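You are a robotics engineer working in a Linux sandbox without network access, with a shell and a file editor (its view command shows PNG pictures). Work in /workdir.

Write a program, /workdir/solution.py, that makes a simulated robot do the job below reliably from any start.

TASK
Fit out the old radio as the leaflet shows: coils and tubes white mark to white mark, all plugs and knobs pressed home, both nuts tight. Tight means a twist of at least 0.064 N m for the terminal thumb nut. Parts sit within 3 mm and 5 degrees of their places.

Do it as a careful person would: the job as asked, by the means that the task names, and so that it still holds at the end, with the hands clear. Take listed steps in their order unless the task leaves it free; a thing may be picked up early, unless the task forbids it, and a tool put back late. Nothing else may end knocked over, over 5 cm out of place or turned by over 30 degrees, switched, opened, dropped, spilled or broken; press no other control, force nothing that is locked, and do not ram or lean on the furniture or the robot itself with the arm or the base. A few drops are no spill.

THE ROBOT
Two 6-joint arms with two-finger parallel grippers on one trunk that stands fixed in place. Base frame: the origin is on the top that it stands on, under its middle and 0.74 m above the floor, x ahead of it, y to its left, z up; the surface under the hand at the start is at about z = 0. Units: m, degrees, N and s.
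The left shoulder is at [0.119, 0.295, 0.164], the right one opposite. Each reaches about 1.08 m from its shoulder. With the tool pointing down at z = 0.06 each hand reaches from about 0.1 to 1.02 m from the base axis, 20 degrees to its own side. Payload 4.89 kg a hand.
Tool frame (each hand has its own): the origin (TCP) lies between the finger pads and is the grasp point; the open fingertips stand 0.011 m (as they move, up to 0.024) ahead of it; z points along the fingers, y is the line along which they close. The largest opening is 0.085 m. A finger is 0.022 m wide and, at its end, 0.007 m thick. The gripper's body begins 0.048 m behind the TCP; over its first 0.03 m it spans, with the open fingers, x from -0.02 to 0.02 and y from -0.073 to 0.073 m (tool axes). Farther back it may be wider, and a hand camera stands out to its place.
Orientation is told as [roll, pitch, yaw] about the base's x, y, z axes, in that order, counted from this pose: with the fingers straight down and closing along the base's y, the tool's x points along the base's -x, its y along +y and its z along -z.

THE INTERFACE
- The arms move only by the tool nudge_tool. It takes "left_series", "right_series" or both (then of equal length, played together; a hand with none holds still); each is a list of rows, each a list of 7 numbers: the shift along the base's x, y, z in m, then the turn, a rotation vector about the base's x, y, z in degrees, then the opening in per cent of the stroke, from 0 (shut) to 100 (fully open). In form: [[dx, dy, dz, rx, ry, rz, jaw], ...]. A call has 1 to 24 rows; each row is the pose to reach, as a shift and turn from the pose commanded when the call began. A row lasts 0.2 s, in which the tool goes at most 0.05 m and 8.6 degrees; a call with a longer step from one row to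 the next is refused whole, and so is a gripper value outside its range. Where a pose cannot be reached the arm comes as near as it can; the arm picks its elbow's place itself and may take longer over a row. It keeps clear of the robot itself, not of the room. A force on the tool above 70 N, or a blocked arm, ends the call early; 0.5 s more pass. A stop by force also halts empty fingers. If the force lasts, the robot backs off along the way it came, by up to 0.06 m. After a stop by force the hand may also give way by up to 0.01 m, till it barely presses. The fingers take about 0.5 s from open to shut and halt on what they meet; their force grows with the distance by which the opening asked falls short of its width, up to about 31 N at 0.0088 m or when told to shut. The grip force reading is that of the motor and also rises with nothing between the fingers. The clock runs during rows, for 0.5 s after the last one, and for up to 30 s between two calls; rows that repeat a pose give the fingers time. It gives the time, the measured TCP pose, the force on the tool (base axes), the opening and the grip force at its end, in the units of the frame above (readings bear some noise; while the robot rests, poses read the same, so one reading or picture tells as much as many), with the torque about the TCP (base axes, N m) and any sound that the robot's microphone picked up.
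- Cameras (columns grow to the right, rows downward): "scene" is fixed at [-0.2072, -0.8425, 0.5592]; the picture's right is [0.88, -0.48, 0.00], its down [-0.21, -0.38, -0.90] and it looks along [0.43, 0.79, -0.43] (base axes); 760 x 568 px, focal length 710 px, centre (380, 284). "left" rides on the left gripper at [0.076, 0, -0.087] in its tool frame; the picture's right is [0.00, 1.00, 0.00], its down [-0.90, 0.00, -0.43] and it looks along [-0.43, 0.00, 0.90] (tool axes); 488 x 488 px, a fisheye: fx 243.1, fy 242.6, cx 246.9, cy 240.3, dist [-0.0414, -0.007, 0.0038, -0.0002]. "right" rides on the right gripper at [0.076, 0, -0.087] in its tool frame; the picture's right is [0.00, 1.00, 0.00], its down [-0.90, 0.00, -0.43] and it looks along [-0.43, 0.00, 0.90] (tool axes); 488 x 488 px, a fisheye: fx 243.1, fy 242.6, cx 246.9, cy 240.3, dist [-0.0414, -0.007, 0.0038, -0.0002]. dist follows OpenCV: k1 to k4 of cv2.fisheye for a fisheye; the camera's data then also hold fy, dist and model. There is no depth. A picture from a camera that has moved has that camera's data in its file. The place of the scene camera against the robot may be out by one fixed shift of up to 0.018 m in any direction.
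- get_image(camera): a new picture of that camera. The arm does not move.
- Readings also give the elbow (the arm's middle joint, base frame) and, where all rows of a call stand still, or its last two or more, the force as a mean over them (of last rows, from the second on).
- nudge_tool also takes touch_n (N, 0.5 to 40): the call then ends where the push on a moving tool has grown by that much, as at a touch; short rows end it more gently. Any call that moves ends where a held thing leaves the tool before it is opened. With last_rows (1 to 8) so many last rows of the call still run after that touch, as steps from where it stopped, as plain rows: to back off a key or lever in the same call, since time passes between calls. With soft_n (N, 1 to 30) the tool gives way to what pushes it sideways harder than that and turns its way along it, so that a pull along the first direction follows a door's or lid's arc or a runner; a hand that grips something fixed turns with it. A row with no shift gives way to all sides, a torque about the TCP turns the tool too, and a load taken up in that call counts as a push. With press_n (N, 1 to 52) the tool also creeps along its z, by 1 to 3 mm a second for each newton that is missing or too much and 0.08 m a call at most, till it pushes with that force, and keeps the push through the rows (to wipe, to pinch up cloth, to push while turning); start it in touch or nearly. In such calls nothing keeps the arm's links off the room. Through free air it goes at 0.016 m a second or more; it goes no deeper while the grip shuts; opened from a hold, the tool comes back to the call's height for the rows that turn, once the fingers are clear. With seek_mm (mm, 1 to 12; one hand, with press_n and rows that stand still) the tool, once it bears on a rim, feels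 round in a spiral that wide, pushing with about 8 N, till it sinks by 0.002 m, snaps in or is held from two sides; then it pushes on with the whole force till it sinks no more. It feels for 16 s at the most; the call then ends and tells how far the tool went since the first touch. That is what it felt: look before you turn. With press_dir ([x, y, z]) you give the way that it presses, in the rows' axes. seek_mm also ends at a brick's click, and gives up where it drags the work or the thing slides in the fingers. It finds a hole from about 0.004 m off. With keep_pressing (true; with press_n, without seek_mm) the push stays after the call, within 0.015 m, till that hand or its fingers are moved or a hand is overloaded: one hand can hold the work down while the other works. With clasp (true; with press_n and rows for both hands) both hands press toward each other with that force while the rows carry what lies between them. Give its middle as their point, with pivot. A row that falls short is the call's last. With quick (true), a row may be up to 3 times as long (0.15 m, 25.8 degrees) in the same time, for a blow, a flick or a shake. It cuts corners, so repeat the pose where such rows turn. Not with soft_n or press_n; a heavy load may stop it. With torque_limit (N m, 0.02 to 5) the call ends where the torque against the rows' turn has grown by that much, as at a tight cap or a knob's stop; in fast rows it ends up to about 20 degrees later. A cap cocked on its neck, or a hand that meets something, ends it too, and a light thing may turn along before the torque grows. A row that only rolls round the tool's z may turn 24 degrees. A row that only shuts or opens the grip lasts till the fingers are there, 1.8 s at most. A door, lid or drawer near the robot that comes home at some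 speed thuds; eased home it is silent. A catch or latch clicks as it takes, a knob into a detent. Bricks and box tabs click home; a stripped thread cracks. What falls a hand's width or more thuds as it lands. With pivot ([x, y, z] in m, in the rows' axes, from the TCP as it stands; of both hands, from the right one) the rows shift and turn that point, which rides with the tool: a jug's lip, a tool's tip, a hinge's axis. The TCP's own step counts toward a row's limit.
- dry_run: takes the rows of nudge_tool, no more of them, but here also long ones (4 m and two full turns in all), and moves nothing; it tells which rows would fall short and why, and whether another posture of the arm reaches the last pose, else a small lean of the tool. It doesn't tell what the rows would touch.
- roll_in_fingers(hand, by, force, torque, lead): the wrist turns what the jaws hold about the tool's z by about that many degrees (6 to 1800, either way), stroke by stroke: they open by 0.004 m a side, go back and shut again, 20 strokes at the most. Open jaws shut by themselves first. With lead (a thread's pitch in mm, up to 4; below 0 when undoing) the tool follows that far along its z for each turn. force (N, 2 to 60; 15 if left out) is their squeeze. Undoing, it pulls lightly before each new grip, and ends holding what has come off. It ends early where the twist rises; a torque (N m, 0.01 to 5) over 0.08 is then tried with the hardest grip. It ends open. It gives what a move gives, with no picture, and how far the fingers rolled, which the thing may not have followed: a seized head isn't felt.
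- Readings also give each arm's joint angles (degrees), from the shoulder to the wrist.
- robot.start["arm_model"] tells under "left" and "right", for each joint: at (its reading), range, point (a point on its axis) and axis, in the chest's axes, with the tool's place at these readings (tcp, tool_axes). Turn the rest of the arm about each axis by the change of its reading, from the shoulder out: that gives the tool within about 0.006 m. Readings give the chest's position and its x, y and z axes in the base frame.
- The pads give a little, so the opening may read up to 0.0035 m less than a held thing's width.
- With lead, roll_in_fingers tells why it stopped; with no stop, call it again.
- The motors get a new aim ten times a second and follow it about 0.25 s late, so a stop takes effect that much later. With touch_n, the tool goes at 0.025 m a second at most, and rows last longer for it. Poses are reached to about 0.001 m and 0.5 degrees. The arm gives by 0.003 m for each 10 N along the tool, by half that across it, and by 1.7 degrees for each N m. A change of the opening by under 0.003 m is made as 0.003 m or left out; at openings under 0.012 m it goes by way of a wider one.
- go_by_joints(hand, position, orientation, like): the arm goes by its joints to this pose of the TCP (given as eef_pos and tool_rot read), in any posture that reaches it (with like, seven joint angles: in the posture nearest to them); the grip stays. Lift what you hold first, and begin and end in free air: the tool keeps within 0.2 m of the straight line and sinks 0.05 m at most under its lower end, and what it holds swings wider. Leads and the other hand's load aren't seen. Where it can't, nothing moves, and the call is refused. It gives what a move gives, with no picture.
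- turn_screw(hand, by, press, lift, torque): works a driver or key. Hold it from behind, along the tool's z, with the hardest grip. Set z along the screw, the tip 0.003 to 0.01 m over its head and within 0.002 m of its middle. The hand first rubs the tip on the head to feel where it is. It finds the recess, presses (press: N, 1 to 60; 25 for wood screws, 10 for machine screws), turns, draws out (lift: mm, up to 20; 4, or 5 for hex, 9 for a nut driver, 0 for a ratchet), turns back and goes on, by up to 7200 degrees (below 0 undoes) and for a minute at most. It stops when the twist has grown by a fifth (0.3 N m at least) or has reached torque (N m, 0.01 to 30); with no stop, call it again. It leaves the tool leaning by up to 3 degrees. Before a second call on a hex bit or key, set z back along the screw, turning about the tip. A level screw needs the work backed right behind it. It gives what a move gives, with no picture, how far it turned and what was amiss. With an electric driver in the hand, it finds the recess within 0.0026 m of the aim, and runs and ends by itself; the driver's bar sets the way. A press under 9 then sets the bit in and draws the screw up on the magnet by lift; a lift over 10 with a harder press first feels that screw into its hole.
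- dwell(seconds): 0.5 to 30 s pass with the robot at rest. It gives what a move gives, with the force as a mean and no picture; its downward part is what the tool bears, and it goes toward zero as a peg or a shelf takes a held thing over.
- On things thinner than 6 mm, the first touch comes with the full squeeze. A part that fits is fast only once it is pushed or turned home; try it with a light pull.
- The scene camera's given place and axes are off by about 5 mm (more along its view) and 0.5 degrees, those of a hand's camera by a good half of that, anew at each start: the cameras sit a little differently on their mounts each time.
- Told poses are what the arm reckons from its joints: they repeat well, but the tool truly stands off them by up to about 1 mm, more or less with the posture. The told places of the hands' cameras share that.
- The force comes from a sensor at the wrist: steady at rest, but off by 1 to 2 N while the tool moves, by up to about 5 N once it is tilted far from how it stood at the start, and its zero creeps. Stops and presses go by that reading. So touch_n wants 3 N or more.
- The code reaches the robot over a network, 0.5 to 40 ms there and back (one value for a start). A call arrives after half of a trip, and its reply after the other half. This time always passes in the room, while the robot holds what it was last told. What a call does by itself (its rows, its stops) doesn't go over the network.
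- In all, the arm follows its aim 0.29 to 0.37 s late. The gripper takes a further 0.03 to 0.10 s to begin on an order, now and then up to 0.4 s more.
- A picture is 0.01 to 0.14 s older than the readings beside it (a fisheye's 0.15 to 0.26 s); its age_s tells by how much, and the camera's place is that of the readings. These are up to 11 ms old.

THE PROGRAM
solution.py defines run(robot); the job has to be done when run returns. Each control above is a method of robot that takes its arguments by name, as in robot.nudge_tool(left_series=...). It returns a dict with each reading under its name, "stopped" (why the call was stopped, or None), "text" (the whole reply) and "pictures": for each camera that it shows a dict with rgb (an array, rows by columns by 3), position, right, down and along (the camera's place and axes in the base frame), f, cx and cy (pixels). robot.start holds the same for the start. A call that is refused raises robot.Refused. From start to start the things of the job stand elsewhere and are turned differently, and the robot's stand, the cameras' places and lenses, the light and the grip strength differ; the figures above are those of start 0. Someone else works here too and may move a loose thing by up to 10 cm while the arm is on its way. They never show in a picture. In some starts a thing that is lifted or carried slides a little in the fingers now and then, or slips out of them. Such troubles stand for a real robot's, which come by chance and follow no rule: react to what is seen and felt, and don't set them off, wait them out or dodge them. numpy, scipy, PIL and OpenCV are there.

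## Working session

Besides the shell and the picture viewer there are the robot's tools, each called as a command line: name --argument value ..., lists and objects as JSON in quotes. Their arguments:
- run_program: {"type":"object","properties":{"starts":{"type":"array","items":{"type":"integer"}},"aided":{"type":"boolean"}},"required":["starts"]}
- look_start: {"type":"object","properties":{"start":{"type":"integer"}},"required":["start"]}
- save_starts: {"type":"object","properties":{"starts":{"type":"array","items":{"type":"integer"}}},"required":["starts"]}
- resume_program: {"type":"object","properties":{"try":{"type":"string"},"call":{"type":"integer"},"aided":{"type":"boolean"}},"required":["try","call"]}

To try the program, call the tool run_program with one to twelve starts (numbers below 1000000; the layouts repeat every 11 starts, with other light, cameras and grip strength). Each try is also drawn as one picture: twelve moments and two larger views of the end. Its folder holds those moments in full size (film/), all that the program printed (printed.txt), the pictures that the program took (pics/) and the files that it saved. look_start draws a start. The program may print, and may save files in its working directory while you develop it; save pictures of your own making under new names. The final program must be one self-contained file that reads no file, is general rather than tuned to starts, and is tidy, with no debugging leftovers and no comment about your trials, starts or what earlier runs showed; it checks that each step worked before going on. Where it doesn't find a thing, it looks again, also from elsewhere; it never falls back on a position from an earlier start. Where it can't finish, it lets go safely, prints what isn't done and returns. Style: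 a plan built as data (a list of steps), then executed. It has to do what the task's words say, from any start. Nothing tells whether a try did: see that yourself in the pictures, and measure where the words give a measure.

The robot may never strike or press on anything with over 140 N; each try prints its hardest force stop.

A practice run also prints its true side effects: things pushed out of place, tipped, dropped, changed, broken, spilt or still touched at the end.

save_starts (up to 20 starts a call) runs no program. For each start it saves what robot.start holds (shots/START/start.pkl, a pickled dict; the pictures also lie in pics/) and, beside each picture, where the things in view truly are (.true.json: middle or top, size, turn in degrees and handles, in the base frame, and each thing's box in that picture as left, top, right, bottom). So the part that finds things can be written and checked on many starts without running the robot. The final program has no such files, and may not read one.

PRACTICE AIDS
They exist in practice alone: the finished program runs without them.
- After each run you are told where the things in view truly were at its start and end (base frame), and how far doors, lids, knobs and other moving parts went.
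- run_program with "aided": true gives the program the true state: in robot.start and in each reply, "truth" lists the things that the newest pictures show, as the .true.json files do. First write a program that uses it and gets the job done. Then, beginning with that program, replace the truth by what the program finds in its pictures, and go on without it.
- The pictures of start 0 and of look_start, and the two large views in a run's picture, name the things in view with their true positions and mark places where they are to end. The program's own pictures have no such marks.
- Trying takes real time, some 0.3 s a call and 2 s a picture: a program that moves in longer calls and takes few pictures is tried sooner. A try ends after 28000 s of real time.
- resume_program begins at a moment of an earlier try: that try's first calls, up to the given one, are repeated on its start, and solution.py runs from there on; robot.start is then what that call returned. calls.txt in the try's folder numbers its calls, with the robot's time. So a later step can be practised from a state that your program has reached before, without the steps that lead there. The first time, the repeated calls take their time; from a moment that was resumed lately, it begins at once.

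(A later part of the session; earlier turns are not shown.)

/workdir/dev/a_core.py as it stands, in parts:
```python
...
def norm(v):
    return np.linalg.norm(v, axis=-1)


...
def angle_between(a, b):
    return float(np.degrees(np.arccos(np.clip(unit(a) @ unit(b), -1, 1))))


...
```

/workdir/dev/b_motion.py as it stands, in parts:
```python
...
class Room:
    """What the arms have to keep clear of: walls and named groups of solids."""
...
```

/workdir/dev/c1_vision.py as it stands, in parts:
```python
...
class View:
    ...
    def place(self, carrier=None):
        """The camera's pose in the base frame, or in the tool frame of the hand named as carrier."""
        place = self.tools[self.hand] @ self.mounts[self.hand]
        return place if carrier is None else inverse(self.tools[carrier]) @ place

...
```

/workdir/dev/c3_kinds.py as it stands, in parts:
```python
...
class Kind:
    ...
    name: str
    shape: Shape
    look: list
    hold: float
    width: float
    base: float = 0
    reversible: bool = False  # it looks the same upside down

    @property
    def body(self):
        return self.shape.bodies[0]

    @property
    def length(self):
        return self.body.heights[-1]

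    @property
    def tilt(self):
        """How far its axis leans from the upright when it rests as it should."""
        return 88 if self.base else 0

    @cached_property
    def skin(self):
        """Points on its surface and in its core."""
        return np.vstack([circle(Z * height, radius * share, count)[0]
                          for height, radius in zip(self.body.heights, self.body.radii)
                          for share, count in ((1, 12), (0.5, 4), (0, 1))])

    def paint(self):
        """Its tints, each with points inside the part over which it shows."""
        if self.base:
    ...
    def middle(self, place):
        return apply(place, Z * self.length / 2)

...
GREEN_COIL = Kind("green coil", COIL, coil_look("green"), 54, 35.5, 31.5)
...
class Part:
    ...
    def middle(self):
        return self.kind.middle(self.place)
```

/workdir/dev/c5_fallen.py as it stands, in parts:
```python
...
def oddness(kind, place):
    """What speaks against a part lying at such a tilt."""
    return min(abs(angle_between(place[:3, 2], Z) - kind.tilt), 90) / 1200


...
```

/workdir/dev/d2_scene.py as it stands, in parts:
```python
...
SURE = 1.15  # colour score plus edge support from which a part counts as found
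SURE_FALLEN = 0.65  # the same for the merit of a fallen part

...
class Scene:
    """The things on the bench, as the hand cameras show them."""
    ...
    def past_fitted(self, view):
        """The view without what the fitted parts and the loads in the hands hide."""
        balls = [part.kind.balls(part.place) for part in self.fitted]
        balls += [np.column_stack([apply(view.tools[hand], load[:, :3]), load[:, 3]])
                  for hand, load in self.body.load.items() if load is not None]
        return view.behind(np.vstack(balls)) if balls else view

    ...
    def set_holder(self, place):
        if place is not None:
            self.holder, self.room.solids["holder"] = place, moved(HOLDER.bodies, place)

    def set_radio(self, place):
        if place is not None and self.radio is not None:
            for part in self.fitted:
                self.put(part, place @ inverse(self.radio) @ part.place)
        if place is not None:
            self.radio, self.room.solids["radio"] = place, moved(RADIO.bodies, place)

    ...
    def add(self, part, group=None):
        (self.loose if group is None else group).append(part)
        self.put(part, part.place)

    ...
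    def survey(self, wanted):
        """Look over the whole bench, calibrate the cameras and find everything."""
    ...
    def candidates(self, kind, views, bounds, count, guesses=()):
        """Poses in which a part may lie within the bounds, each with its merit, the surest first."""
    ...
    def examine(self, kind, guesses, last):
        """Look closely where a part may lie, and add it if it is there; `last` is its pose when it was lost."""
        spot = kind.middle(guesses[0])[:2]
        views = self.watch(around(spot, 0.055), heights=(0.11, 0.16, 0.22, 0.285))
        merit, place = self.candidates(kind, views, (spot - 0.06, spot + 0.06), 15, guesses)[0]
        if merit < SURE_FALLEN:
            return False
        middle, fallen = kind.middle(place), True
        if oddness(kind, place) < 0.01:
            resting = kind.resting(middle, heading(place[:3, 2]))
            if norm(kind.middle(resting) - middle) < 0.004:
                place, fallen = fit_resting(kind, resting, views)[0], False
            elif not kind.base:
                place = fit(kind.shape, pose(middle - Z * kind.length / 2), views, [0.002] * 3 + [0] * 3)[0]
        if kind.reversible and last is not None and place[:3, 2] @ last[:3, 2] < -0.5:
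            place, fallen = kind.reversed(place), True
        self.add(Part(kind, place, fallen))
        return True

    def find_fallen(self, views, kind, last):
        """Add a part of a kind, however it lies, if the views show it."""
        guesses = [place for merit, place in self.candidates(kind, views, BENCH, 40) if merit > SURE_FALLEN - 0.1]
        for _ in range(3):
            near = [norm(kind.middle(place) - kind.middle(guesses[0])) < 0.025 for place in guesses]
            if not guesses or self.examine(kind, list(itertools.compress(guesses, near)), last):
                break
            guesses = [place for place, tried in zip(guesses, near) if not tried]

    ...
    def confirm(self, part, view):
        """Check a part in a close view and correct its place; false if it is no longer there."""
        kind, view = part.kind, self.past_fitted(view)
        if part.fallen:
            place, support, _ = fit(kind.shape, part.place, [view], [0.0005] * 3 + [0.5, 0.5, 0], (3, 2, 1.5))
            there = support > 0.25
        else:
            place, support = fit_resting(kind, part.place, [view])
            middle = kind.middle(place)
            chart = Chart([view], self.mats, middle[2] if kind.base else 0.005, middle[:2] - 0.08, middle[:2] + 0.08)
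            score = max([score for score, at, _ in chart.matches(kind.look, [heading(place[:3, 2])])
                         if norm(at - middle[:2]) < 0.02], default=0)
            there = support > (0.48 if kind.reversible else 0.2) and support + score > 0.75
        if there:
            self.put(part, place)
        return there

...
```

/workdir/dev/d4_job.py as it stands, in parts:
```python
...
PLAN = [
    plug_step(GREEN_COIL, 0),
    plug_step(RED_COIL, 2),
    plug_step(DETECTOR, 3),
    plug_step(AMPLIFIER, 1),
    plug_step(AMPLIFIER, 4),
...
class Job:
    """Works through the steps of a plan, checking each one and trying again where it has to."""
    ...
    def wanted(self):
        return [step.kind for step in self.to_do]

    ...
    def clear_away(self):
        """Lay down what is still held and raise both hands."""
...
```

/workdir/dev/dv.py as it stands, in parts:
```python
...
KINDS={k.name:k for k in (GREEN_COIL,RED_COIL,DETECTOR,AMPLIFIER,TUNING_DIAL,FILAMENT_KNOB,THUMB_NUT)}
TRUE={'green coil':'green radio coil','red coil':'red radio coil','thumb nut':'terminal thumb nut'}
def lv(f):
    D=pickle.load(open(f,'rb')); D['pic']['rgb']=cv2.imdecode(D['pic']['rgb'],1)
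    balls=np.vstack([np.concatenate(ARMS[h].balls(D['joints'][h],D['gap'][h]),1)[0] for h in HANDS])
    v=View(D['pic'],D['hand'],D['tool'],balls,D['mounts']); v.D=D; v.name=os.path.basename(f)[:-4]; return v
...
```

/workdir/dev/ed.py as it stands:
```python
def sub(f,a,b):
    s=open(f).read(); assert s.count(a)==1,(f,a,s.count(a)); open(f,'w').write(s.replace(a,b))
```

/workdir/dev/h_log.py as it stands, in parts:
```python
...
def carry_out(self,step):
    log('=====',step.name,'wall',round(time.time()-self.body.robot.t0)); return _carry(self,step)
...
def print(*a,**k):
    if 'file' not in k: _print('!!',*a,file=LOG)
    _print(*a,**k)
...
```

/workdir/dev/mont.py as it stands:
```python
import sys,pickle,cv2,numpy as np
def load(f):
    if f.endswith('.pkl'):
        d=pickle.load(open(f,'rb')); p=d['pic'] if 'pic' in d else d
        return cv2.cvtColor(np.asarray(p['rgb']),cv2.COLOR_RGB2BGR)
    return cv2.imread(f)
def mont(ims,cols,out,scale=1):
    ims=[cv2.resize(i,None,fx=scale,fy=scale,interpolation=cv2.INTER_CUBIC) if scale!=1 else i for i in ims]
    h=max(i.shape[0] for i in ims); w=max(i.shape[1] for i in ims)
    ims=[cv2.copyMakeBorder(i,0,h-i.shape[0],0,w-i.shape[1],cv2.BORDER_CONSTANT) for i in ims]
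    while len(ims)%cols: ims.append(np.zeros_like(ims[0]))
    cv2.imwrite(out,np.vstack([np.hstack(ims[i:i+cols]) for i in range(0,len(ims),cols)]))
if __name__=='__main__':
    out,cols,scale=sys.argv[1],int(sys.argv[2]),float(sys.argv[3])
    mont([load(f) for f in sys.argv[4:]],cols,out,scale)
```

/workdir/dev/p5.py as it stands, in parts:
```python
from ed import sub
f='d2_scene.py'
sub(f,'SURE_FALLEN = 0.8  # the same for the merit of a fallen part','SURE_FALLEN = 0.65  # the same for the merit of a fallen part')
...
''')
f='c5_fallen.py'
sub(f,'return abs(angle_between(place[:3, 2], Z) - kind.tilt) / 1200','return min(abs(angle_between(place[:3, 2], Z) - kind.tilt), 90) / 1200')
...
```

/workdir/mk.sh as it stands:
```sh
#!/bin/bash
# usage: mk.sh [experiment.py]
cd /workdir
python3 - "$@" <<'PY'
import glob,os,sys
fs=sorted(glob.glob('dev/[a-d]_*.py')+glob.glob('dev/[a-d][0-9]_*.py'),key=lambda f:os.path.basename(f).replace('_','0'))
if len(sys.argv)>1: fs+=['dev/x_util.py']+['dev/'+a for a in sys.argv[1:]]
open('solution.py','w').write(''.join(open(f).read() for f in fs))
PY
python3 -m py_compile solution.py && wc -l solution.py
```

```bash
cd /workdir/dev; python3 - <<'E'
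from ed import sub
sub('c5_fallen.py','''    """What speaks against a part lying at such a tilt."""
    return min(abs(angle_between(place[:3, 2], Z) - kind.tilt), 90) / 1200''','''    """What speaks against a part lying at such a tilt; flat on its head is not so odd."""
    off = abs(angle_between(place[:3, 2], Z) - kind.tilt)
    return min(off, 210 - off) / 1200''')
sub('d2_scene.py','SURE_FALLEN = 0.65','SURE_FALLEN = 0.7')
sub('d2_scene.py','merit > SURE_FALLEN - 0.1]','merit > SURE_FALLEN - 0.15]')
E
cat > s13.py <<'E'
from dv import *
import re
def scene_of(v):
    sc=Scene.__new__(Scene); sc.room=Room(); sc.room.back_wall=0.8; D=v.D; sc.mats=D['mats']; sc.radio=sc.holder=None; sc.loose=[]; sc.fitted=[]; sc.leaflet_foot=[]
    sc.set_radio(D['radio']); sc.set_holder(D['holder'])
    for k,p in D['loose']: sc.add(Part(KINDS[k],p))
    for k,p in D['fitted']: sc.add(Part(KINDS[k],p),sc.fitted)
    sc.body=type('B',(),{'load':{}})(); return sc
for run in sys.argv[1:]:
    group=[]; seen=set()
    for l in open(f'/workdir/runs/{run}/log.txt'):
        if ' IMG ' in l and 'examine' in l: group.append(f'/workdir/runs/{run}/v/{int(l.split()[0]):04d}.pkl')
        m=re.match(r'   judge \S*examine\S* (.*?) (-?\d\.\d\d) (\[.*?\]) tilt (\d+)',l)
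        if m and group:
            k=KINDS[m[1]]; spot=np.array(eval(m[3]))[:2]/1000; key=(m[1],*np.round(spot*50))
            if key not in seen:
                seen.add(key); vs=[lv(f) for f in group]; sc=scene_of(vs[0]); vs=[sc.past_fitted(v) for v in vs]; t0=time.time()
                c=sc.candidates(k,vs,(spot-0.06,spot+0.06),15); me,p=c[0] if c else (0,np.eye(4))
                T=min([(round(norm(np.array(t['centre'])-k.middle(p))*1000),t['tilt']) for v in vs for t in v.D['truth'] if t['name']==TRUE.get(k.name,k.name)],default=None)
                print(run[-2:],vs[0].name,k.name,'old',m[2],'new',round(me,2),(k.middle(p)*1000).round(),round(angle_between(p[:3,2],Z)),'truth',T,round(time.time()-t0),'s',flush=True)
            group=[]
E
(python3 s13.py 018_start57 > /tmp/a.txt 2>&1 & python3 s13.py 018_start55 018_start56 018_start58 > /tmp/b.txt 2>&1; wait); cat /tmp/a.txt /tmp/b.txt
```

```text
57 0109 green coil old 1.02 new 1.03 [366. -33.  17.] 88 truth (7, 88) 3 s
57 0296 detector tube old 0.95 new 0.95 [ 386. -131.   18.] 86 truth (6, 87) 2 s
57 0442 amplifier tube old 0.96 new 0.96 [387. 400.  18.] 85 truth (6, 87) 3 s
57 0551 amplifier tube old 0.87 new 0.88 [339. 100.  18.] 86 truth (6, 87) 4 s
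57 0687 tuning dial old 0.68 new 0.8 [ 382. -169.   14.] 179 truth (1, 180) 2 s
57 0784 tuning dial old 0.11 new 0.89 [ 382. -168.   14.] 179 truth (1, 180) 2 s
57 0793 tuning dial old 0.21 new 0.93 [ 382. -168.   14.] 180 truth (1, 180) 2 s
57 0802 tuning dial old 0.88 new 0.88 [  52. -223.   13.] 0 truth (1, 0) 2 s
57 1680 thumb nut old 1.09 new 1.12 [ 440. -121.    6.] 1 truth (1, 0) 1 s
57 1734 thumb nut old 0.26 new 0.74 [288. 137.  33.] 75 truth (60, 0) 1 s
57 1743 thumb nut old 0.25 new 0.51 [ 187. -164.   30.] 1 truth (140, 90) 1 s
57 1798 thumb nut old 0.20 new 0.63 [362. 361.  28.] 85 truth (295, 0) 1 s
57 1862 thumb nut old 0.94 new 0.94 [ 129. -289.    9.] 91 truth (1, 90) 1 s
57 1902 thumb nut old 1.14 new 1.14 [ 201. -299.    5.] 0 truth (1, 180) 0 s
57 1944 thumb nut old 1.15 new 1.15 [410. 121.   6.] 1 truth None 0 s
57 1977 thumb nut old 0.56 new 0.64 [206. 283.  26.] 71 truth (211, 0) 1 s
57 1986 thumb nut old 0.24 new 0.71 [228. 275.  24.] 4 truth (198, 0) 1 s
57 1995 thumb nut old 0.48 new 0.69 [365. 258.  28.] 91 truth (114, 90) 1 s
57 2058 thumb nut old 0.67 new 0.99 [405. 157.   8.] 90 truth (1, 90) 0 s
57 2067 thumb nut old 0.52 new 0.75 [289.  84.  35.] 91 truth (25, 0) 1 s
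57 2241 thumb nut old 1.04 new 1.06 [386. 450.   5.] 1 truth (1, 0) 0 s
57 2269 thumb nut old 1.12 new 1.12 [325. 484.   5.] 3 truth (1, 0) 0 s
55 0087 green coil old 0.90 new 0.91 [502. -49.  17.] 88 truth (7, 88) 4 s
55 0218 red coil old 1.14 new 1.14 [433. -61.  17.] 88 truth (7, 88) 3 s
55 0337 detector tube old 1.00 new 1.01 [357.  73.  19.] 86 truth (7, 88) 3 s
55 0655 tuning dial old 1.01 new 1.01 [ 305. -379.   13.] 0 truth (0, 0) 2 s
55 0683 tuning dial old 0.95 new 0.95 [ 460. -354.   13.] 0 truth (0, 0) 2 s
55 0754 filament knob old 1.08 new 1.08 [ 393. -110.   13.] 1 truth (0, 0) 1 s
56 0098 green coil old 1.02 new 1.02 [319. -47.  49.] 76 truth (7, 76) 4 s
56 0218 red coil old 1.22 new 1.22 [411. 105.  17.] 88 truth (7, 88) 3 s
56 0509 amplifier tube old 1.04 new 1.04 [ 285. -228.   19.] 85 truth (7, 87) 3 s
56 0653 filament knob old 1.15 new 1.15 [ 322. -244.   13.] 0 truth (0, 0) 1 s
58 0152 red coil old 1.21 new 1.21 [291. -34.  17.] 88 truth (7, 88) 4 s
58 0272 amplifier tube old 1.06 new 1.06 [480. 235.  18.] 86 truth (6, 87) 3 s
58 0361 amplifier tube old 1.07 new 1.08 [485. 535.  19.] 85 truth (7, 87) 3 s
58 0480 amplifier tube old 0.79 new 0.6 [ 273. -110.   23.] 105 truth (9, 107) 3 s
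58 0590 tuning dial old 1.16 new 1.16 [187. -35.  12.] 0 truth (1, 0) 2 s
58 0642 tuning dial old 1.15 new 1.15 [ 230. -347.   12.] 0 truth (1, 0) 2 s
58 0737 thumb nut old 0.15 new 0.62 [412. 310.  27.] 95 truth (231, 0) 1 s
58 0746 thumb nut old 0.26 new 0.7 [255. 307.  27.] 77 truth (302, 0) 1 s
58 0756 thumb nut old 0.00 new 0 [0. 0. 5.] 0 truth (239, 90) 0 s
58 0814 thumb nut old 1.02 new 1.03 [  84. -223.    8.] 89 truth (1, 90) 0 s
58 0847 thumb nut old 1.09 new 1.09 [ 200. -208.    5.] 1 truth (1, 0) 0 s
```

```bash
cd /workdir/dev; python3 - <<'E'
from ed import sub
f='d2_scene.py'
sub(f,'SURE_FALLEN = 0.7  # the same for the merit of a fallen part','SURE_FALLEN = 0.72  # the same for the merit of a fallen part')
sub(f,'merit > SURE_FALLEN - 0.15]','merit > SURE_FALLEN - 0.17]')
sub(f,'if merit < SURE_FALLEN:','if merit < SURE_FALLEN + 0.13 * kind.small:')
sub(f,"there = support > (0.48 if kind.reversible else 0.2) and support + score > 0.75","there = support > (0.48 if kind.small else 0.3 if kind.base else 0.2) and support + score > 0.75")
sub('c3_kinds.py','''    @cached_property
    def skin''','''    @property
    def small(self):
        """Whether it is so small that much else looks like it."""
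        return self.body.half.max() < 0.01

    @cached_property
    def skin''')
E
cat > e11.py <<'E'

def run0(robot):
    robot.start={**pickle.load(open('/workdir/shots/0/start.pkl','rb')),**robot.start}
    job=Job(robot,PLAN[1:2]); b,sc,H=job.body,job.scene,job.handler
    job.to_do=list(PLAN[1:]); sc.survey(job.wanted())
    sc.add(Part(GREEN_COIL,sc.radio@PLAN[0].seat),sc.fitted)
    job.carry_out(PLAN[1]); job.clear_away()
E
cd ..; ./mk.sh h_log.py e11.py; grep -n -B8 -m1 'cannot be reached' runs/018_start58/log.txt | grep -E '^[0-9]+-[0-9]+ ' | cut -c1-100;  grep -n -A3 -m1 'GAVE UP' runs/018_start58/log.txt | cut -c1-100
```

```text
2432 solution.py
339:!! GAVE UP red coil in socket 3
340-189 _run_module_as_main._run_code.clear_away.park.drive l t=306.8 [519.8, 202.6, 347.5] [-0.3, -
341-190 _run_module_as_main._run_code.clear_away.park.drive r t=309.3 [520.9, -203.8, 347.3] [0.0, -
342-===== detector tube in socket 4 wall 561
```

resume_program --try "018_start58" --call 190 --aided true

```text
start 58: the program ran to its end; ended at 496 s after 123 calls; force stops 0; side effects: none; picture: runs/019_start58/film.png
truly, at the start (base frame, m): breadboard radio middle [0.4, -0.011, 0.033], turned 84.0 degrees; green radio coil middle [0.243, 0.133, 0.017], turned -141.0 degrees; red radio coil middle [0.166, 0.138, 0.017], turned 85.0 degrees; detector tube middle [0.492, 0.244, 0.017], turned 149.0 degrees; amplifier tube middle [0.303, 0.38, 0.017], turned -102.0 degrees; amplifier tube middle [0.473, 0.382, 0.017], turned 94.0 degrees; amplifier tube middle [0.172, 0.273, 0.017], turned 20.0 degrees; tuning dial middle [0.184, -0.025, 0.013], turned -80.0 degrees; tuning dial middle [0.232, -0.352, 0.013], turned 158.0 degrees;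 filament knob middle [0.505, -0.375, 0.013], turned 30.0 degrees; terminal thumb nut middle [0.36, -0.298, 0.006], turned -128.0 degrees; leaflet middle [0.631, -0.053, 0.133], turned -90.0 degrees; tube holder middle [0.333, 0.255, 0.01], turned -90.0 degrees
truly, at the end (base frame, m): breadboard radio middle [0.4, -0.011, 0.033], turned 84.0 degrees; green radio coil middle [0.334, -0.145, 0.068], turned 84.0 degrees; red radio coil middle [0.345, -0.034, 0.068], turned 84.0 degrees; detector tube middle [0.492, 0.244, 0.017], turned 149.0 degrees; amplifier tube middle [0.303, 0.38, 0.017], turned -102.0 degrees; amplifier tube middle [0.473, 0.382, 0.017], turned 94.0 degrees; amplifier tube middle [0.172, 0.273, 0.017], turned 20.0 degrees; tuning dial middle [0.182, -0.025, 0.013], turned -81.0 degrees; tuning dial middle [0.232, -0.352, 0.013], turned 158.0 degrees; filament knob middle [0.505, -0.375, 0.013], turned 30.0 degrees; terminal thumb nut middle [0.36, -0.298, 0.006], turned -128.0 degrees; terminal thumb nut middle [0.079, -0.301, 0.006], turned 107.0 degrees; leaflet middle [0.631, -0.053, 0.133], turned -90.0 degrees; tube holder middle [0.333, 0.255, 0.01], turned -90.0 degrees
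red coil in socket 3: the fingers cannot get round it
wall 318 sim 496.3 calls 123
```

```bash
cd /workdir; grep -E 'shove|grasp|!!|pick.(feel|shut)' runs/019_start58/log.txt | cut -c1-230
```

```text
49 fetch.pick.choose.shove.travel.drive l t=386.8 [313.5, 4.6, 116.5] [0.2, -0.1, -30.0] F [-0.1, 0.0, -0.1] g 0.0 23.2    
50 fetch.pick.choose.shove.feel l t=390.1 [313.2, 4.6, 51.8] [0.2, -0.1, -30.0] F [0.0, -0.2, -0.1] g 0.0 23.2 {'touch_n': 6}   
51 fetch.pick.choose.shove.feel l t=393.3 [295.7, -24.9, 52.0] [0.2, -0.1, -30.0] F [0.6, 0.7, 0.0] g 0.0 23.5 {'touch_n': 10}   
52 fetch.pick.choose.shove.glide l t=394.8 [295.4, -25.1, 116.6] [0.2, -0.1, -30.0] F [-0.1, 0.2, -0.6] g 0.0 22.9    
!! red coil in socket 3: the fingers cannot get round it
   grasp red coil right direct at [276.4, -59.4, 16.7] tilt 2 w 14.5 spare 0.008
69 fetch.pick.feel r t=421.6 [284.2, -14.2, 27.1] [-0.1, -2.0, -100.3] F [0.2, -0.2, -0.6] g 22.8 0.1 {'touch_n': 6}   
70 fetch.pick.shut.grip.rest r t=423.1 [284.2, -14.2, 27.1] [-0.1, -2.0, -99.9] F [-0.3, -0.3, 0.0] g 19.2 32.0    
```

```bash
cd /workdir && ./mk.sh h_log.py && wc -l solution.py && wc -l dev/*.py | tail -40 && cat mk.sh
```

```text
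2425 solution.py
2425 solution.py
    28 dev/stray.py
    15 dev/sv.py
     8 dev/t1.py
    21 dev/t10.py
    22 dev/t11.py
    13 dev/t12.py
     9 dev/t13.py
    11 dev/t14.py
     8 dev/t15.py
    17 dev/t16.py
    13 dev/t17.py
    11 dev/t18.py
     8 dev/t19.py
    35 dev/t2.py
    22 dev/t20.py
     9 dev/t21.py
    10 dev/t22.py
    37 dev/t3.py
     8 dev/t4.py
    14 dev/t5.py
    10 dev/t6.py
    19 dev/t7.py
    13 dev/t8.py
    11 dev/t9.py
     9 dev/t_blk.py
    24 dev/t_cov.py
    10 dev/t_dbg.py
    25 dev/t_dry.py
    18 dev/t_dry2.py
    15 dev/t_grasp.py
    39 dev/t_job.py
    11 dev/t_lay.py
    30 dev/t_plug.py
    22 dev/t_plug2.py
    18 dev/t_post.py
    38 dev/t_radio.py
    24 dev/t_small.py
    21 dev/x_truth.py
    46 dev/x_util.py
  4275 total
#!/bin/bash
# usage: mk.sh [experiment.py]
cd /workdir
python3 - "$@" <<'PY'
import glob,os,sys
fs=sorted(glob.glob('dev/[a-d]_*.py')+glob.glob('dev/[a-d][0-9]_*.py'),key=lambda f:os.path.basename(f).replace('_','0'))
if len(sys.argv)>1: fs+=['dev/x_util.py']+['dev/'+a for a in sys.argv[1:]]
open('solution.py','w').write(''.join(open(f).read() for f in fs))
PY
python3 -m py_compile solution.py && wc -l solution.py
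```

```bash
cd /workdir && cat dev/a_core.py dev/b_motion.py
```

```text
import copy
import itertools
from dataclasses import dataclass, replace
from functools import cached_property

import cv2
import numpy as np
from scipy import ndimage
from scipy.spatial.transform import Rotation

# ---------------------------------------------------------------------------------------------
# Geometry helpers (metres and degrees; a pose is a 4 x 4 matrix)
# ---------------------------------------------------------------------------------------------

MM = 0.001
X, Y, Z = np.eye(3)
DOWN = np.diag([-1.0, 1.0, -1.0])
HANDS = ("left", "right")


class Trouble(Exception):
    """A step did not work as planned."""


def other(hand):
    return "left" if hand == "right" else "right"


def norm(v):
    return np.linalg.norm(v, axis=-1)


def unit(v):
    v = np.asarray(v, float)
    return v / np.maximum(norm(v), 1e-12)[..., None]


def wrap(angle):
    return (angle + 180.0) % 360.0 - 180.0


def heading(v):
    return float(np.degrees(np.arctan2(v[1], v[0])))


def angle_between(a, b):
    return float(np.degrees(np.arccos(np.clip(unit(a) @ unit(b), -1, 1))))


def turn(vector):
    return Rotation.from_rotvec(vector, degrees=True).as_matrix()


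def turn_vector(matrix):
    return Rotation.from_matrix(matrix).as_rotvec(degrees=True)


def pose(position=(0, 0, 0), axes=None):
    result = np.eye(4)
    result[:3, 3] = position
    if axes is not None:
        result[:3, :3] = axes
    return result


def frame(position, z, x):
    """The pose whose z axis is z and whose x axis lies nearest to x."""
    z = unit(z)
    y = unit(np.cross(z, x))
    return pose(position, np.column_stack([np.cross(y, z), y, z]))


def inverse(t):
    return pose(-t[:3, :3].T @ t[:3, 3], t[:3, :3].T)


def apply(t, points):
    return np.asarray(points, float) @ t[:3, :3].T + t[:3, 3]


def shifted(t, shift):
    return pose(t[:3, 3] + shift, t[:3, :3])


def spun(t, angle):
    """The pose turned about its own z axis."""
    return t @ pose(axes=turn(Z * angle))


def backed(t, distance):
    """The pose drawn back along its own z axis."""
    return t @ pose(-distance * Z)


def pointing_down(position, yaw=0.0):
    return pose(position, turn(Z * yaw) @ DOWN)


def blend(a, b, share):
    swing = turn_vector(b[:3, :3] @ a[:3, :3].T)
    return pose(a[:3, 3] + (b[:3, 3] - a[:3, 3]) * share, turn(swing * share) @ a[:3, :3])


def apart(a, b):
    """Distance and angle between two poses."""
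    return norm(b[:3, 3] - a[:3, 3]), norm(turn_vector(b[:3, :3] @ a[:3, :3].T))


# ---------------------------------------------------------------------------------------------
# The arms: kinematics and a hull of balls
# ---------------------------------------------------------------------------------------------

STROKE = 0.085
CAMERA_MOUNT = frame((0.076, 0, -0.087), (-0.4286, 0, 0.9035), Y)


def finger_reach(gap):
    """How far the fingertips stand ahead of the TCP at an opening."""
    return np.interp(gap, [0.0, 0.02, 0.04, 0.06, 0.085], [0.024, 0.0238, 0.0222, 0.0187, 0.011])


def hand_balls(gap):
    """Balls (x, y, z, radius) in the tool frame that cover the gripper and its camera."""
    tip, half = finger_reach(gap), gap / 2
    balls = [(0, 0, z, 0.040) for z in (-0.105, -0.135)]
    balls += [(0, 0, -0.072, 0.026), (0.081, 0, -0.098, 0.023), (0.05, 0, -0.11, 0.018)]
    for side in (-1, 1):
        balls += [(x, side * (half + 0.004), tip - back, 0.0042)
                  for x in (-0.0075, 0, 0.0075) for back in (0.004, 0.012, 0.02, 0.028)]
        balls += [(x, side * (half + 0.011), tip - 0.038, 0.011) for x in (-0.005, 0.005)]
        balls += [(0, side * (half + 0.013), tip - 0.055, 0.018),
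                  (0, side * (0.032 + 0.5 * half), -0.07, 0.021),
                  (0, side * 0.03, -0.075, 0.024)]
    return np.array(balls)


class Arm:
    """A six-joint arm; the left one is the mirror image of the right one."""

    UPPER, FORE, OFFSET, WRIST, TOOL = 0.425, 0.392, 0.134, 0.1, 0.242

    def __init__(self, name, start):
        model = start["arm_model"][name]
        self.mirror = np.array([1.0, 1.0 if name == "right" else -1.0, 1.0])
        self.shoulder = (np.array(model["point"][0]) + start["chest position"]) * self.mirror
        self.limits = np.delete(np.array(model["range"]), 2, axis=0) + [1.0, -1.0]

    def links(self, joints):
        """For rows of joint angles: points along the arm, its sideways axis and the tool's pose."""
        q = np.radians(np.atleast_2d(joints))[:, :, None]
        out = np.cos(q[:, 0]) * X + np.sin(q[:, 0]) * Y
        side = np.cross(Z, out)

        def leaning(angle):
            return np.sin(angle) * out + np.cos(angle) * Z

        pitch = q[:, 1] + q[:, 2] - q[:, 3]
        elbow = self.shoulder + self.UPPER * leaning(q[:, 1])
        wrist = elbow + self.FORE * leaning(q[:, 1] + q[:, 2])
        link = leaning(pitch + np.pi / 2)
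        centre = wrist + self.OFFSET * side + self.WRIST * link
        z = np.cos(q[:, 4]) * side - np.sin(q[:, 4]) * leaning(pitch)
        x = -link * np.cos(q[:, 5]) - np.cross(z, link) * np.sin(q[:, 5])
        x, z = x * self.mirror, z * self.mirror
        tool = np.tile(np.eye(4), (len(q), 1, 1))
        tool[:, :3] = np.stack([x, np.cross(z, x), z, centre * self.mirror + self.TOOL * z], -1)
        points = [np.broadcast_to(self.shoulder, elbow.shape), elbow, wrist, centre]
        return [p * self.mirror for p in points], side * self.mirror, tool

    def tool(self, joints):
        return self.links(joints)[2][0]

    def solve(self, tool):
        """The elbow-up joint angles that reach a pose, or None."""
        x, z, tcp = (tool[:3, i] * self.mirror for i in (0, 2, 3))
        centre = tcp - self.TOOL * z - self.shoulder
        radius = np.hypot(*centre[:2])
        if radius < self.OFFSET + 0.02:
            return None
        pan = np.arctan2(centre[1], centre[0]) - np.arcsin(self.OFFSET / radius)
        out, side = np.array([[np.cos(pan), np.sin(pan), 0], [-np.sin(pan), np.cos(pan), 0]])
        pitch = np.arctan2(-z @ out, -z[2])
        link = np.cos(pitch) * out - np.sin(pitch) * Z
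        wrist = centre - self.WRIST * link
        ahead, up = wrist @ out, wrist[2]
        bend = (ahead ** 2 + up ** 2 - self.UPPER ** 2 - self.FORE ** 2) / (2 * self.UPPER * self.FORE)
        if abs(bend) > 0.97 or abs(z @ side) > 0.96:
            return None
        bend = np.arccos(bend)
        lift = np.arctan2(ahead, up) - np.arctan2(self.FORE * np.sin(bend),
                                                  self.UPPER + self.FORE * np.cos(bend))
        roll = np.arctan2(-x @ np.cross(z, link), -x @ link)
        joints = np.degrees([pan, lift, bend, lift + bend - pitch, np.arccos(z @ side), roll])
        inside = np.all(joints >= self.limits[:, 0]) and np.all(joints <= self.limits[:, 1])
        return joints if inside else None

    def balls(self, joints, gap, load=None):
        """Hulls of the shoulder with the upper arm, of the forearm with the wrist, and of the hand."""
        (shoulder, elbow, wrist, centre), side, tool = self.links(joints)

        def rod(a, b, radius, count):
            share = np.linspace(0, 1, count)[None, :, None]
            points = a[:, None] * (1 - share) + b[:, None] * share
            return np.concatenate([points, np.full_like(points[..., :1], radius)], -1)

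        bend = wrist + self.OFFSET * side
        along = tool[:, :3, 2]
        near = [rod(shoulder - 0.15 * Z, shoulder - 0.11 * Z, 0.076, 2),
                rod(shoulder - 0.07 * Z, shoulder + 0.02 * Z, 0.063, 4),
                rod(shoulder + 0.04 * side, shoulder + 0.158 * side, 0.063, 5),
                rod(shoulder + 0.138 * side, elbow + 0.138 * side, 0.053, 13),
                rod(elbow + 0.02 * side, elbow + 0.158 * side, 0.062, 5)]
        far = [rod(elbow + 0.007 * side, wrist + 0.007 * side, 0.042, 14),
               rod(wrist - 0.013 * side, bend, 0.044, 6),
               rod(bend - 0.2 * (centre - bend), centre, 0.044, 5),
               rod(centre - 0.02 * along, centre + 0.09 * along, 0.044, 5)]
        local = hand_balls(gap) if load is None else np.vstack([hand_balls(gap), load])
        hand = np.empty((len(tool), len(local), 4))
        hand[..., :3] = local[:, :3] @ tool[:, :3, :3].transpose(0, 2, 1) + tool[:, None, :3, 3]
        hand[..., 3] = local[:, 3]
        return np.concatenate(near, 1), np.concatenate(far, 1), hand


def ball_gap(a, b):
    """The least gap between two sets of balls, for each row of the first."""
    squares = (a[..., :3] ** 2).sum(-1)[..., None] + (b[..., :3] ** 2).sum(-1)[..., None, :]
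    squares -= 2 * a[..., :3] @ np.swapaxes(b[..., :3], -1, -2)
    return (np.sqrt(np.maximum(squares, 0)) - a[..., 3:] - b[..., None, :, 3]).min((-1, -2))


# ---------------------------------------------------------------------------------------------
# The room as obstacles
# ---------------------------------------------------------------------------------------------

@dataclass
class Solid:
    """A box, or with round=True a cylinder about z, given by its middle and half sizes."""
    place: np.ndarray
    half: tuple
    round: bool = False

    def distance(self, points):
        local = (points - self.place[:3, 3]) @ self.place[:3, :3]
        if self.round:
            over = np.stack([norm(local[..., :2]) - self.half[0], abs(local[..., 2]) - self.half[2]], -1)
        else:
            over = abs(local) - self.half
        return norm(np.maximum(over, 0)) + np.minimum(over.max(-1), 0)


def moved(solids, place):
    copies = [copy.copy(solid) for solid in solids]
    for solid in copies:
        solid.place = place @ solid.place
    return copies


def solid_gap(solids, balls, enough=0.03):
    """For each row of balls: its least gap to the solids, counted up to `enough`."""
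    gap = np.full(balls.shape[:-1], enough)
    x, y, z = np.moveaxis(balls[..., :3], -1, 0)
    for solid in solids:
        middle, span = solid.place[:3, 3], abs(solid.place[:3, :3]) @ solid.half + enough
        near = ((abs(z - middle[2]) < span[2] + balls[..., 3]) & (abs(x - middle[0]) < span[0] + balls[..., 3])
                & (abs(y - middle[1]) < span[1] + balls[..., 3]))
        if near.any():
            gap[near] = np.minimum(gap[near], solid.distance(balls[near][:, :3]) - balls[near][:, 3])
    return gap.min(-1)


TRUNK = [Solid(pose((0, 0, 0.05)), (0.05, 0.05, 0.05), True),
         Solid(pose((-0.01, 0, 0.1)), (0.095, 0.035, 0.035)),
         Solid(frame((-0.125, 0, 0.61), (-0.25, 0, 0.97), X), (0.04, 0.04, 0.53), True)]


class Room:
    """What the arms have to keep clear of: walls and named groups of solids."""

    def __init__(self):
        self.left_wall, self.back_wall = 0.575, 0.66
        self.solids = {}

    def gap(self, balls, without=()):
        walls = np.minimum(self.left_wall - balls[..., 1], self.back_wall - balls[..., 0])
        solids = [s for name, group in self.solids.items() if name not in without for s in group]
        return np.minimum((walls - balls[..., 3]).min(-1), solid_gap(solids + TRUNK, balls))


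# ---------------------------------------------------------------------------------------------
# Moving
# ---------------------------------------------------------------------------------------------

ROW_SHIFT, ROW_TURN, ROW_ROLL, CALL_ROWS = 0.045, 8.0, 20, 24
SELF_MARGIN = 0.02  # the robot stops by itself when its links come about this near each other
YIELD = 0.0004  # how far the arm gives for each newton
PARKING = [np.array([pan, lift, bend, lift + bend, 90.0, 0.0])
           for pan in range(-10, 120, 20) for lift, bend in ((0, 90), (0, 60), (-20, 100), (-5, 35))]
PARKING += [np.array([pan, -5, 35, 30, 90.0, 0.0]) for pan in (-40, -80, -120, -150)]


class Body:
    """The two arms: what they read, where they may go, and the calls that move them."""

    def __init__(self, robot, room):
        self.robot, self.room, self.state = robot, room, robot.start
        self.arms = {hand: Arm(hand, robot.start) for hand in HANDS}
        self.aim = {hand: self.tool(hand) for hand in HANDS}
        self.jaw = {hand: self.gap(hand) for hand in HANDS}
        self.load = dict.fromkeys(HANDS)
        self.heard = ""

    def tool(self, hand):
        axes = Rotation.from_euler("xyz", self.state[hand + "_tool_rot"], degrees=True).as_matrix()
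        return pose(self.state[hand + "_eef_pos"], axes @ DOWN)

    def joints(self, hand):
        return np.delete(self.state[hand + "_joint angles"], 2)

    def gap(self, hand):
        return self.state[hand + "_finger_gap"]

    def squeeze(self, hand):
        return self.state[hand + "_grip_force"]

    def force(self, hand):
        return np.array(self.state[hand + "_force"])

    def hull(self, hand, joints=None, gap=None):
        """Balls over an arm and its load, or, with a gap, over the empty hand at that opening."""
        joints = self.joints(hand) if joints is None else joints
        if gap is not None:
            return self.arms[hand].balls(joints, gap)
        return self.arms[hand].balls(joints, max(self.gap(hand), self.jaw[hand]), self.load[hand])

    def bare_hull(self):
        """Balls over both arms as they stand, without their loads."""
        return np.vstack([np.concatenate(self.hull(hand, gap=self.gap(hand)), 1)[0] for hand in HANDS])

    def clearance(self, hand, joints, gap=None, without=()):
        """For rows of joint angles: how far the arm keeps from the room, itself and the other shoulder."""
        near, far, tool = self.hull(hand, joints, gap)
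        arm = np.minimum(self.room.gap(np.concatenate([near[:, 6:], far], 1)),
                         (far[..., 2] - far[..., 3]).min(-1))
        outer = np.concatenate([far[:, 10:], self.arms[hand].balls(joints, STROKE)[2]], 1)
        own = np.minimum(ball_gap(outer, near[:, :-7]), ball_gap(outer, self.hull(other(hand))[0][:, :6]))
        return np.minimum(np.minimum(arm - 0.008, own - SELF_MARGIN), self.room.gap(tool, without))

    def spacing(self, hand, joints, others=None, gap=None):
        """For rows of joint angles: how far the arm keeps from the other one."""
        return ball_gap(np.concatenate(self.hull(hand, joints, gap), 1),
                        np.concatenate(self.hull(other(hand), others), 1))

    def room_to_move(self, hand, joints):
        tool = self.hull(hand, joints)[2]
        above = (tool[..., 2] - tool[..., 3]).min(-1)
        return np.minimum(np.minimum(self.clearance(hand, joints), above), self.spacing(hand, joints) - SELF_MARGIN)

    def track(self, hand, poses):
        """Joint angles along straight lines through the poses, or None where the arm cannot follow."""
        dense = list(poses[:1])
        for a, b in zip(poses, poses[1:]):
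            shift, angle = apart(a, b)
            count = int(max(shift / 0.012, angle / 6)) + 1
            dense += [blend(a, b, (i + 1) / count) for i in range(count)]
        joints = [self.arms[hand].solve(p) for p in dense]
        if any(q is None for q in joints) or abs(np.diff(joints, axis=0)).max(initial=0) > 40:
            return None
        return np.array(joints)

    def leeway(self, hand, poses, gap=None, without=()):
        """How far the arm would keep from everything that stays put on its way through the poses."""
        joints = self.track(hand, poses)
        return -np.inf if joints is None else self.clearance(hand, joints, gap, without).min()

    def call(self, name, **arguments):
        try:
            self.state = getattr(self.robot, name)(**arguments)
        except self.robot.Refused as reason:
            raise Trouble(f"{name} was refused: {reason}") from reason
        self.heard += str(self.state.get("heard") or "")
        return self.state["stopped"]

    def follow(self, hand, poses, **options):
        """Play poses as rows; returns why the motion was stopped, if it was."""
        for first in range(0, len(poses), CALL_ROWS):
            base, rows = self.aim[hand], []
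            for target in poses[first:first + CALL_ROWS]:
                swing = turn_vector(target[:3, :3] @ base[:3, :3].T)
                opening = np.clip(100 * self.jaw[hand] / STROKE, 0, 100)
                rows.append([float(v) for v in (*(target[:3, 3] - base[:3, 3]), *swing, opening)])
            stopped = self.call("nudge_tool", **{hand + "_series": rows}, **options)
            off, swing = apart(self.tool(hand), target)
            short = f"{hand} hand out of reach" in self.state["text"]
            astray = (off > 0.0025 or swing > 1.5) and (short or norm(self.force(hand)) < 8)
            self.aim[hand] = self.tool(hand) if stopped or astray else target
            if stopped and "left the tool" in stopped:
                raise Trouble(f"the {hand} hand has lost its hold")
            if stopped:
                return stopped
            if astray and short:
                raise Trouble(f"the {hand} hand fell short of its aim")
        return None

    def slide(self, hand, target, speed=0.1, **options):
        """A straight move; returns why it was stopped, if it was."""
        start = self.aim[hand]
        shift, angle = apart(start, target)
        count = int(max(shift / min(0.2 * speed, ROW_SHIFT), angle / ROW_TURN)) + 1
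        return self.follow(hand, [blend(start, target, (i + 1) / count) for i in range(count)], **options)

    def glide(self, hand, target, speed=0.1):
        """A straight move that is expected to meet nothing."""
        stopped = self.slide(hand, target, speed)
        if stopped:
            raise Trouble(f"the {hand} hand was {stopped}")

    def settle(self, hand, target, tip=(0, 0, 0)):
        """Come to a pose nearby in steps, taking out the arm's error; last that at a tip in the tool frame."""
        for distance in (0.008, 0.004):
            self.glide(hand, backed(target, distance))
            self.aim[hand] = self.tool(hand)
        self.glide(hand, shifted(self.aim[hand], apply(target, tip) - apply(self.aim[hand], tip)))

    def feel(self, hand, target, force=6, speed=0.025):
        """Go toward a pose till the hand touches something; returns how much of the way is left."""
        self.slide(hand, target, speed, touch_n=force)
        return (target[:3, 3] - self.tool(hand)[:3, 3]) @ target[:3, 2]

    def press(self, hand, force, **options):
        """Press down, then ease off; returns the height that the tool had under the push."""
        free = self.force(hand)[2]
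        self.rest(hand, 12, press_n=force, press_dir=[0, 0, -1], **options)
        pressed = self.tool(hand)
        self.aim[hand] = shifted(pressed, -Z * YIELD * max(self.force(hand)[2] - free, 0))
        self.slide(hand, pressed)
        self.aim[hand] = self.tool(hand)
        return pressed[2, 3]

    def sink(self, hand, force, floor):
        """Press down, giving way to the sides, till something snaps or the tool sinks no more.

        Returns how far above the floor the tool stays.
        """
        for _ in range(3):
            before = self.tool(hand)[2, 3]
            height = self.press(hand, force, soft_n=2)
            if self.snapped() or before - height < 0.001 or height < floor - 0.002:
                break
        return height - floor

    def snapped(self):
        return "snap" in self.heard or "click" in self.heard

    def held_down(self, hand, force=5):
        """Whether what the hand holds withstands a light pull."""
        start = self.aim[hand]
        held = bool(self.slide(hand, shifted(start, 0.008 * Z), 0.008, touch_n=force))
        if held:
            self.slide(hand, start)
        return held

    def roll(self, hand, angle, lead, **options):
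        """Turn what lies between the fingers, stroke by stroke; returns how far, and why that ended early."""
        stopped = self.call("roll_in_fingers", hand=hand, by=angle, lead=lead, **options)
        self.aim[hand] = self.tool(hand)
        self.jaw[hand] = 0 if self.squeeze(hand) > 5 else self.gap(hand)
        return self.state["fingers rolled"], stopped or ""

    def face(self, hand, wrist):
        """Roll the hand till its last joint stands at an angle, or as near to it as it goes."""
        arm = self.arms[hand]
        self.spin(hand, (np.clip(wrap(wrist), *arm.limits[5] * 0.98) - self.joints(hand)[5]) * arm.mirror[1])

    def wrist_after(self, hand, angle):
        return self.joints(hand)[5] + angle * self.arms[hand].mirror[1]

    def spin(self, hand, angle):
        """Roll the hand about its own axis."""
        count = int(abs(angle) / ROW_ROLL) + 1
        stopped = self.follow(hand, [spun(self.aim[hand], angle * (i + 1) / count) for i in range(count)])
        if stopped:
            raise Trouble(f"the {hand} hand was {stopped}")

    def rest(self, hand, rows=2, **options):
        return self.follow(hand, [self.aim[hand]] * rows, **options)

    def grip(self, hand, gap):
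        self.jaw[hand] = gap
        self.rest(hand, 3)

    def route(self, hand, goal, margin=0.02):
        """Joint angles to pass through on a free way to the goal, or None."""
        arm, start = self.arms[hand], self.joints(hand)
        nodes = [start, goal]
        for tool in arm.links(np.linspace(start, goal, 4))[2]:
            for back, rise in ((0.04, 0), (0, 0.05), (0, 0.12), (0.1, 0.05), (0, 0.22)):
                nodes.append(arm.solve(shifted(tool, rise * Z - back * tool[:3, 2])))
        for pan, (lift, bend) in itertools.product((-20, 5, 30, 55, 80), ((-15, 115), (10, 95), (0, 70), (-5, 35))):
            nodes += [np.array([pan, lift, bend, lift + bend, 90, end[5]]) for end in (start, goal)]
        nodes = np.array([q for q in nodes if q is not None])
        slack = self.room_to_move(hand, nodes)
        need = np.minimum(margin, slack - 0.002)
        keep = (slack > margin) | (np.arange(len(nodes)) < 2) | (slack > slack[:2].min() + 0.004)
        nodes, need = nodes[keep], need[keep]
        cost = norm((nodes[:, None] - nodes[None]) * [1, 1, 0.8, 0.4, 0.4, 0.2]) + 8
        checked = set()
        while True:
            total, before = np.full(len(nodes), np.inf), np.zeros(len(nodes), int)
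            total[0] = 0
            for _ in range(5):
                ways = total[:, None] + cost
                better = ways.min(0) < total
                total[better], before[better] = ways.min(0)[better], ways.argmin(0)[better]
            if np.isinf(total[1]):
                return None
            way = [1]
            while way[0] != 0:
                way.insert(0, before[way[0]])
            legs = [leg for leg in zip(way, way[1:]) if leg not in checked]
            if not legs:
                return nodes[way]
            i, j = legs[0]
            checked.add((i, j))
            count = int(norm((nodes[j] - nodes[i]) * [1, 1, 1, 0.5, 0.5, 0.2]) / 1.5) + 3
            steps = np.linspace(nodes[i], nodes[j], count)
            tcp = arm.links(steps)[2][:, :3, 3]
            allowed = np.minimum(need[i] + 0.2 * norm(tcp - tcp[0]), need[j] + 0.2 * norm(tcp - tcp[-1]))
            if np.any(self.room_to_move(hand, steps) < np.minimum(allowed, max(min(need[i], need[j]), 0.6 * margin))):
                cost[i, j] = np.inf

    def drive(self, hand, way):
        """Go through joint angles, starting and ending gently."""
        dense = np.vstack([np.linspace(a, b, 80) for a, b in zip(way, way[1:])])
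        tools = self.arms[hand].links(dense)[2]
        spin = Rotation.from_matrix(tools[1:, :3, :3] @ tools[:-1, :3, :3].transpose(0, 2, 1)).magnitude()
        effort = np.max([norm(np.diff(tools[:, :3, 3], axis=0)) / ROW_SHIFT, np.degrees(spin) / ROW_TURN,
                         abs(np.diff(dense, axis=0)).max(1) / 9], 0)
        effort = np.concatenate([[0], np.cumsum(effort)])
        count = int(effort[-1]) + 2
        pace = np.array([0.5] + [1.0] * (count - 1) + [0.5])
        marks = np.cumsum(pace) / pace.sum() * effort[-1]
        joints = np.column_stack([np.interp(marks, effort, column) for column in dense.T])
        stopped = self.follow(hand, list(self.arms[hand].links(joints)[2]))
        if stopped:
            raise Trouble(f"the {hand} arm was {stopped}")

    def make_way(self, hand, joints, enough):
        """Park the other arm so that this one has room at the given rows of joint angles."""
        idle = other(hand)
        present, now = self.spacing(hand, joints).min(), self.joints(idle)
        if present > enough:
            return
        spots = [np.append(spot[:5], now[5]) for spot in PARKING]
        spots = [(min(self.spacing(hand, joints, spot).min(), enough + 0.01), spot) for spot in spots
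                 if self.room_to_move(idle, spot)[0] > 0.003]
        for space, spot in sorted(spots, key=lambda s: norm(s[1] - now) - 5000 * s[0]):
            way = self.route(idle, spot) if space > present + 0.003 else None
            if way is not None:
                self.drive(idle, way)
                return

    def park(self, hand):
        """Take a hand up and to its own side."""
        for spot in sorted(PARKING, key=lambda spot: abs(spot[0] - 15)):
            spot = np.append(spot[:5], self.joints(hand)[5])
            way = self.route(hand, spot) if self.room_to_move(hand, spot)[0] > 0.015 else None
            if way is not None:
                return self.drive(hand, way)

    def travel(self, hand, target, then=(), alone=True):
        """A planned move through free air.

        With `alone`, the other arm first makes way for it and for the poses that are to follow.
        """
        needed = self.track(hand, [target, *then])
        if needed is None or self.clearance(hand, needed[0])[0] < -0.003:
            raise Trouble(f"the {hand} hand cannot reach {target[:3, 3].round(3)}")
        whole = np.vstack([np.linspace(self.joints(hand), needed[0], 15), needed])
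        for keep_free, enough, margin in ((needed, 0.06, 0.02), (whole, 0.08, 0.02), (whole, 0.2, 0.007)):
            if alone:
                self.make_way(hand, keep_free, enough)
            way = self.route(hand, needed[0], margin) if self.spacing(hand, needed).min() > 0.015 * alone else None
            if way is not None:
                return self.drive(hand, way)
        raise Trouble(f"the {hand} arm finds no free way to {target[:3, 3].round(3)}")
```

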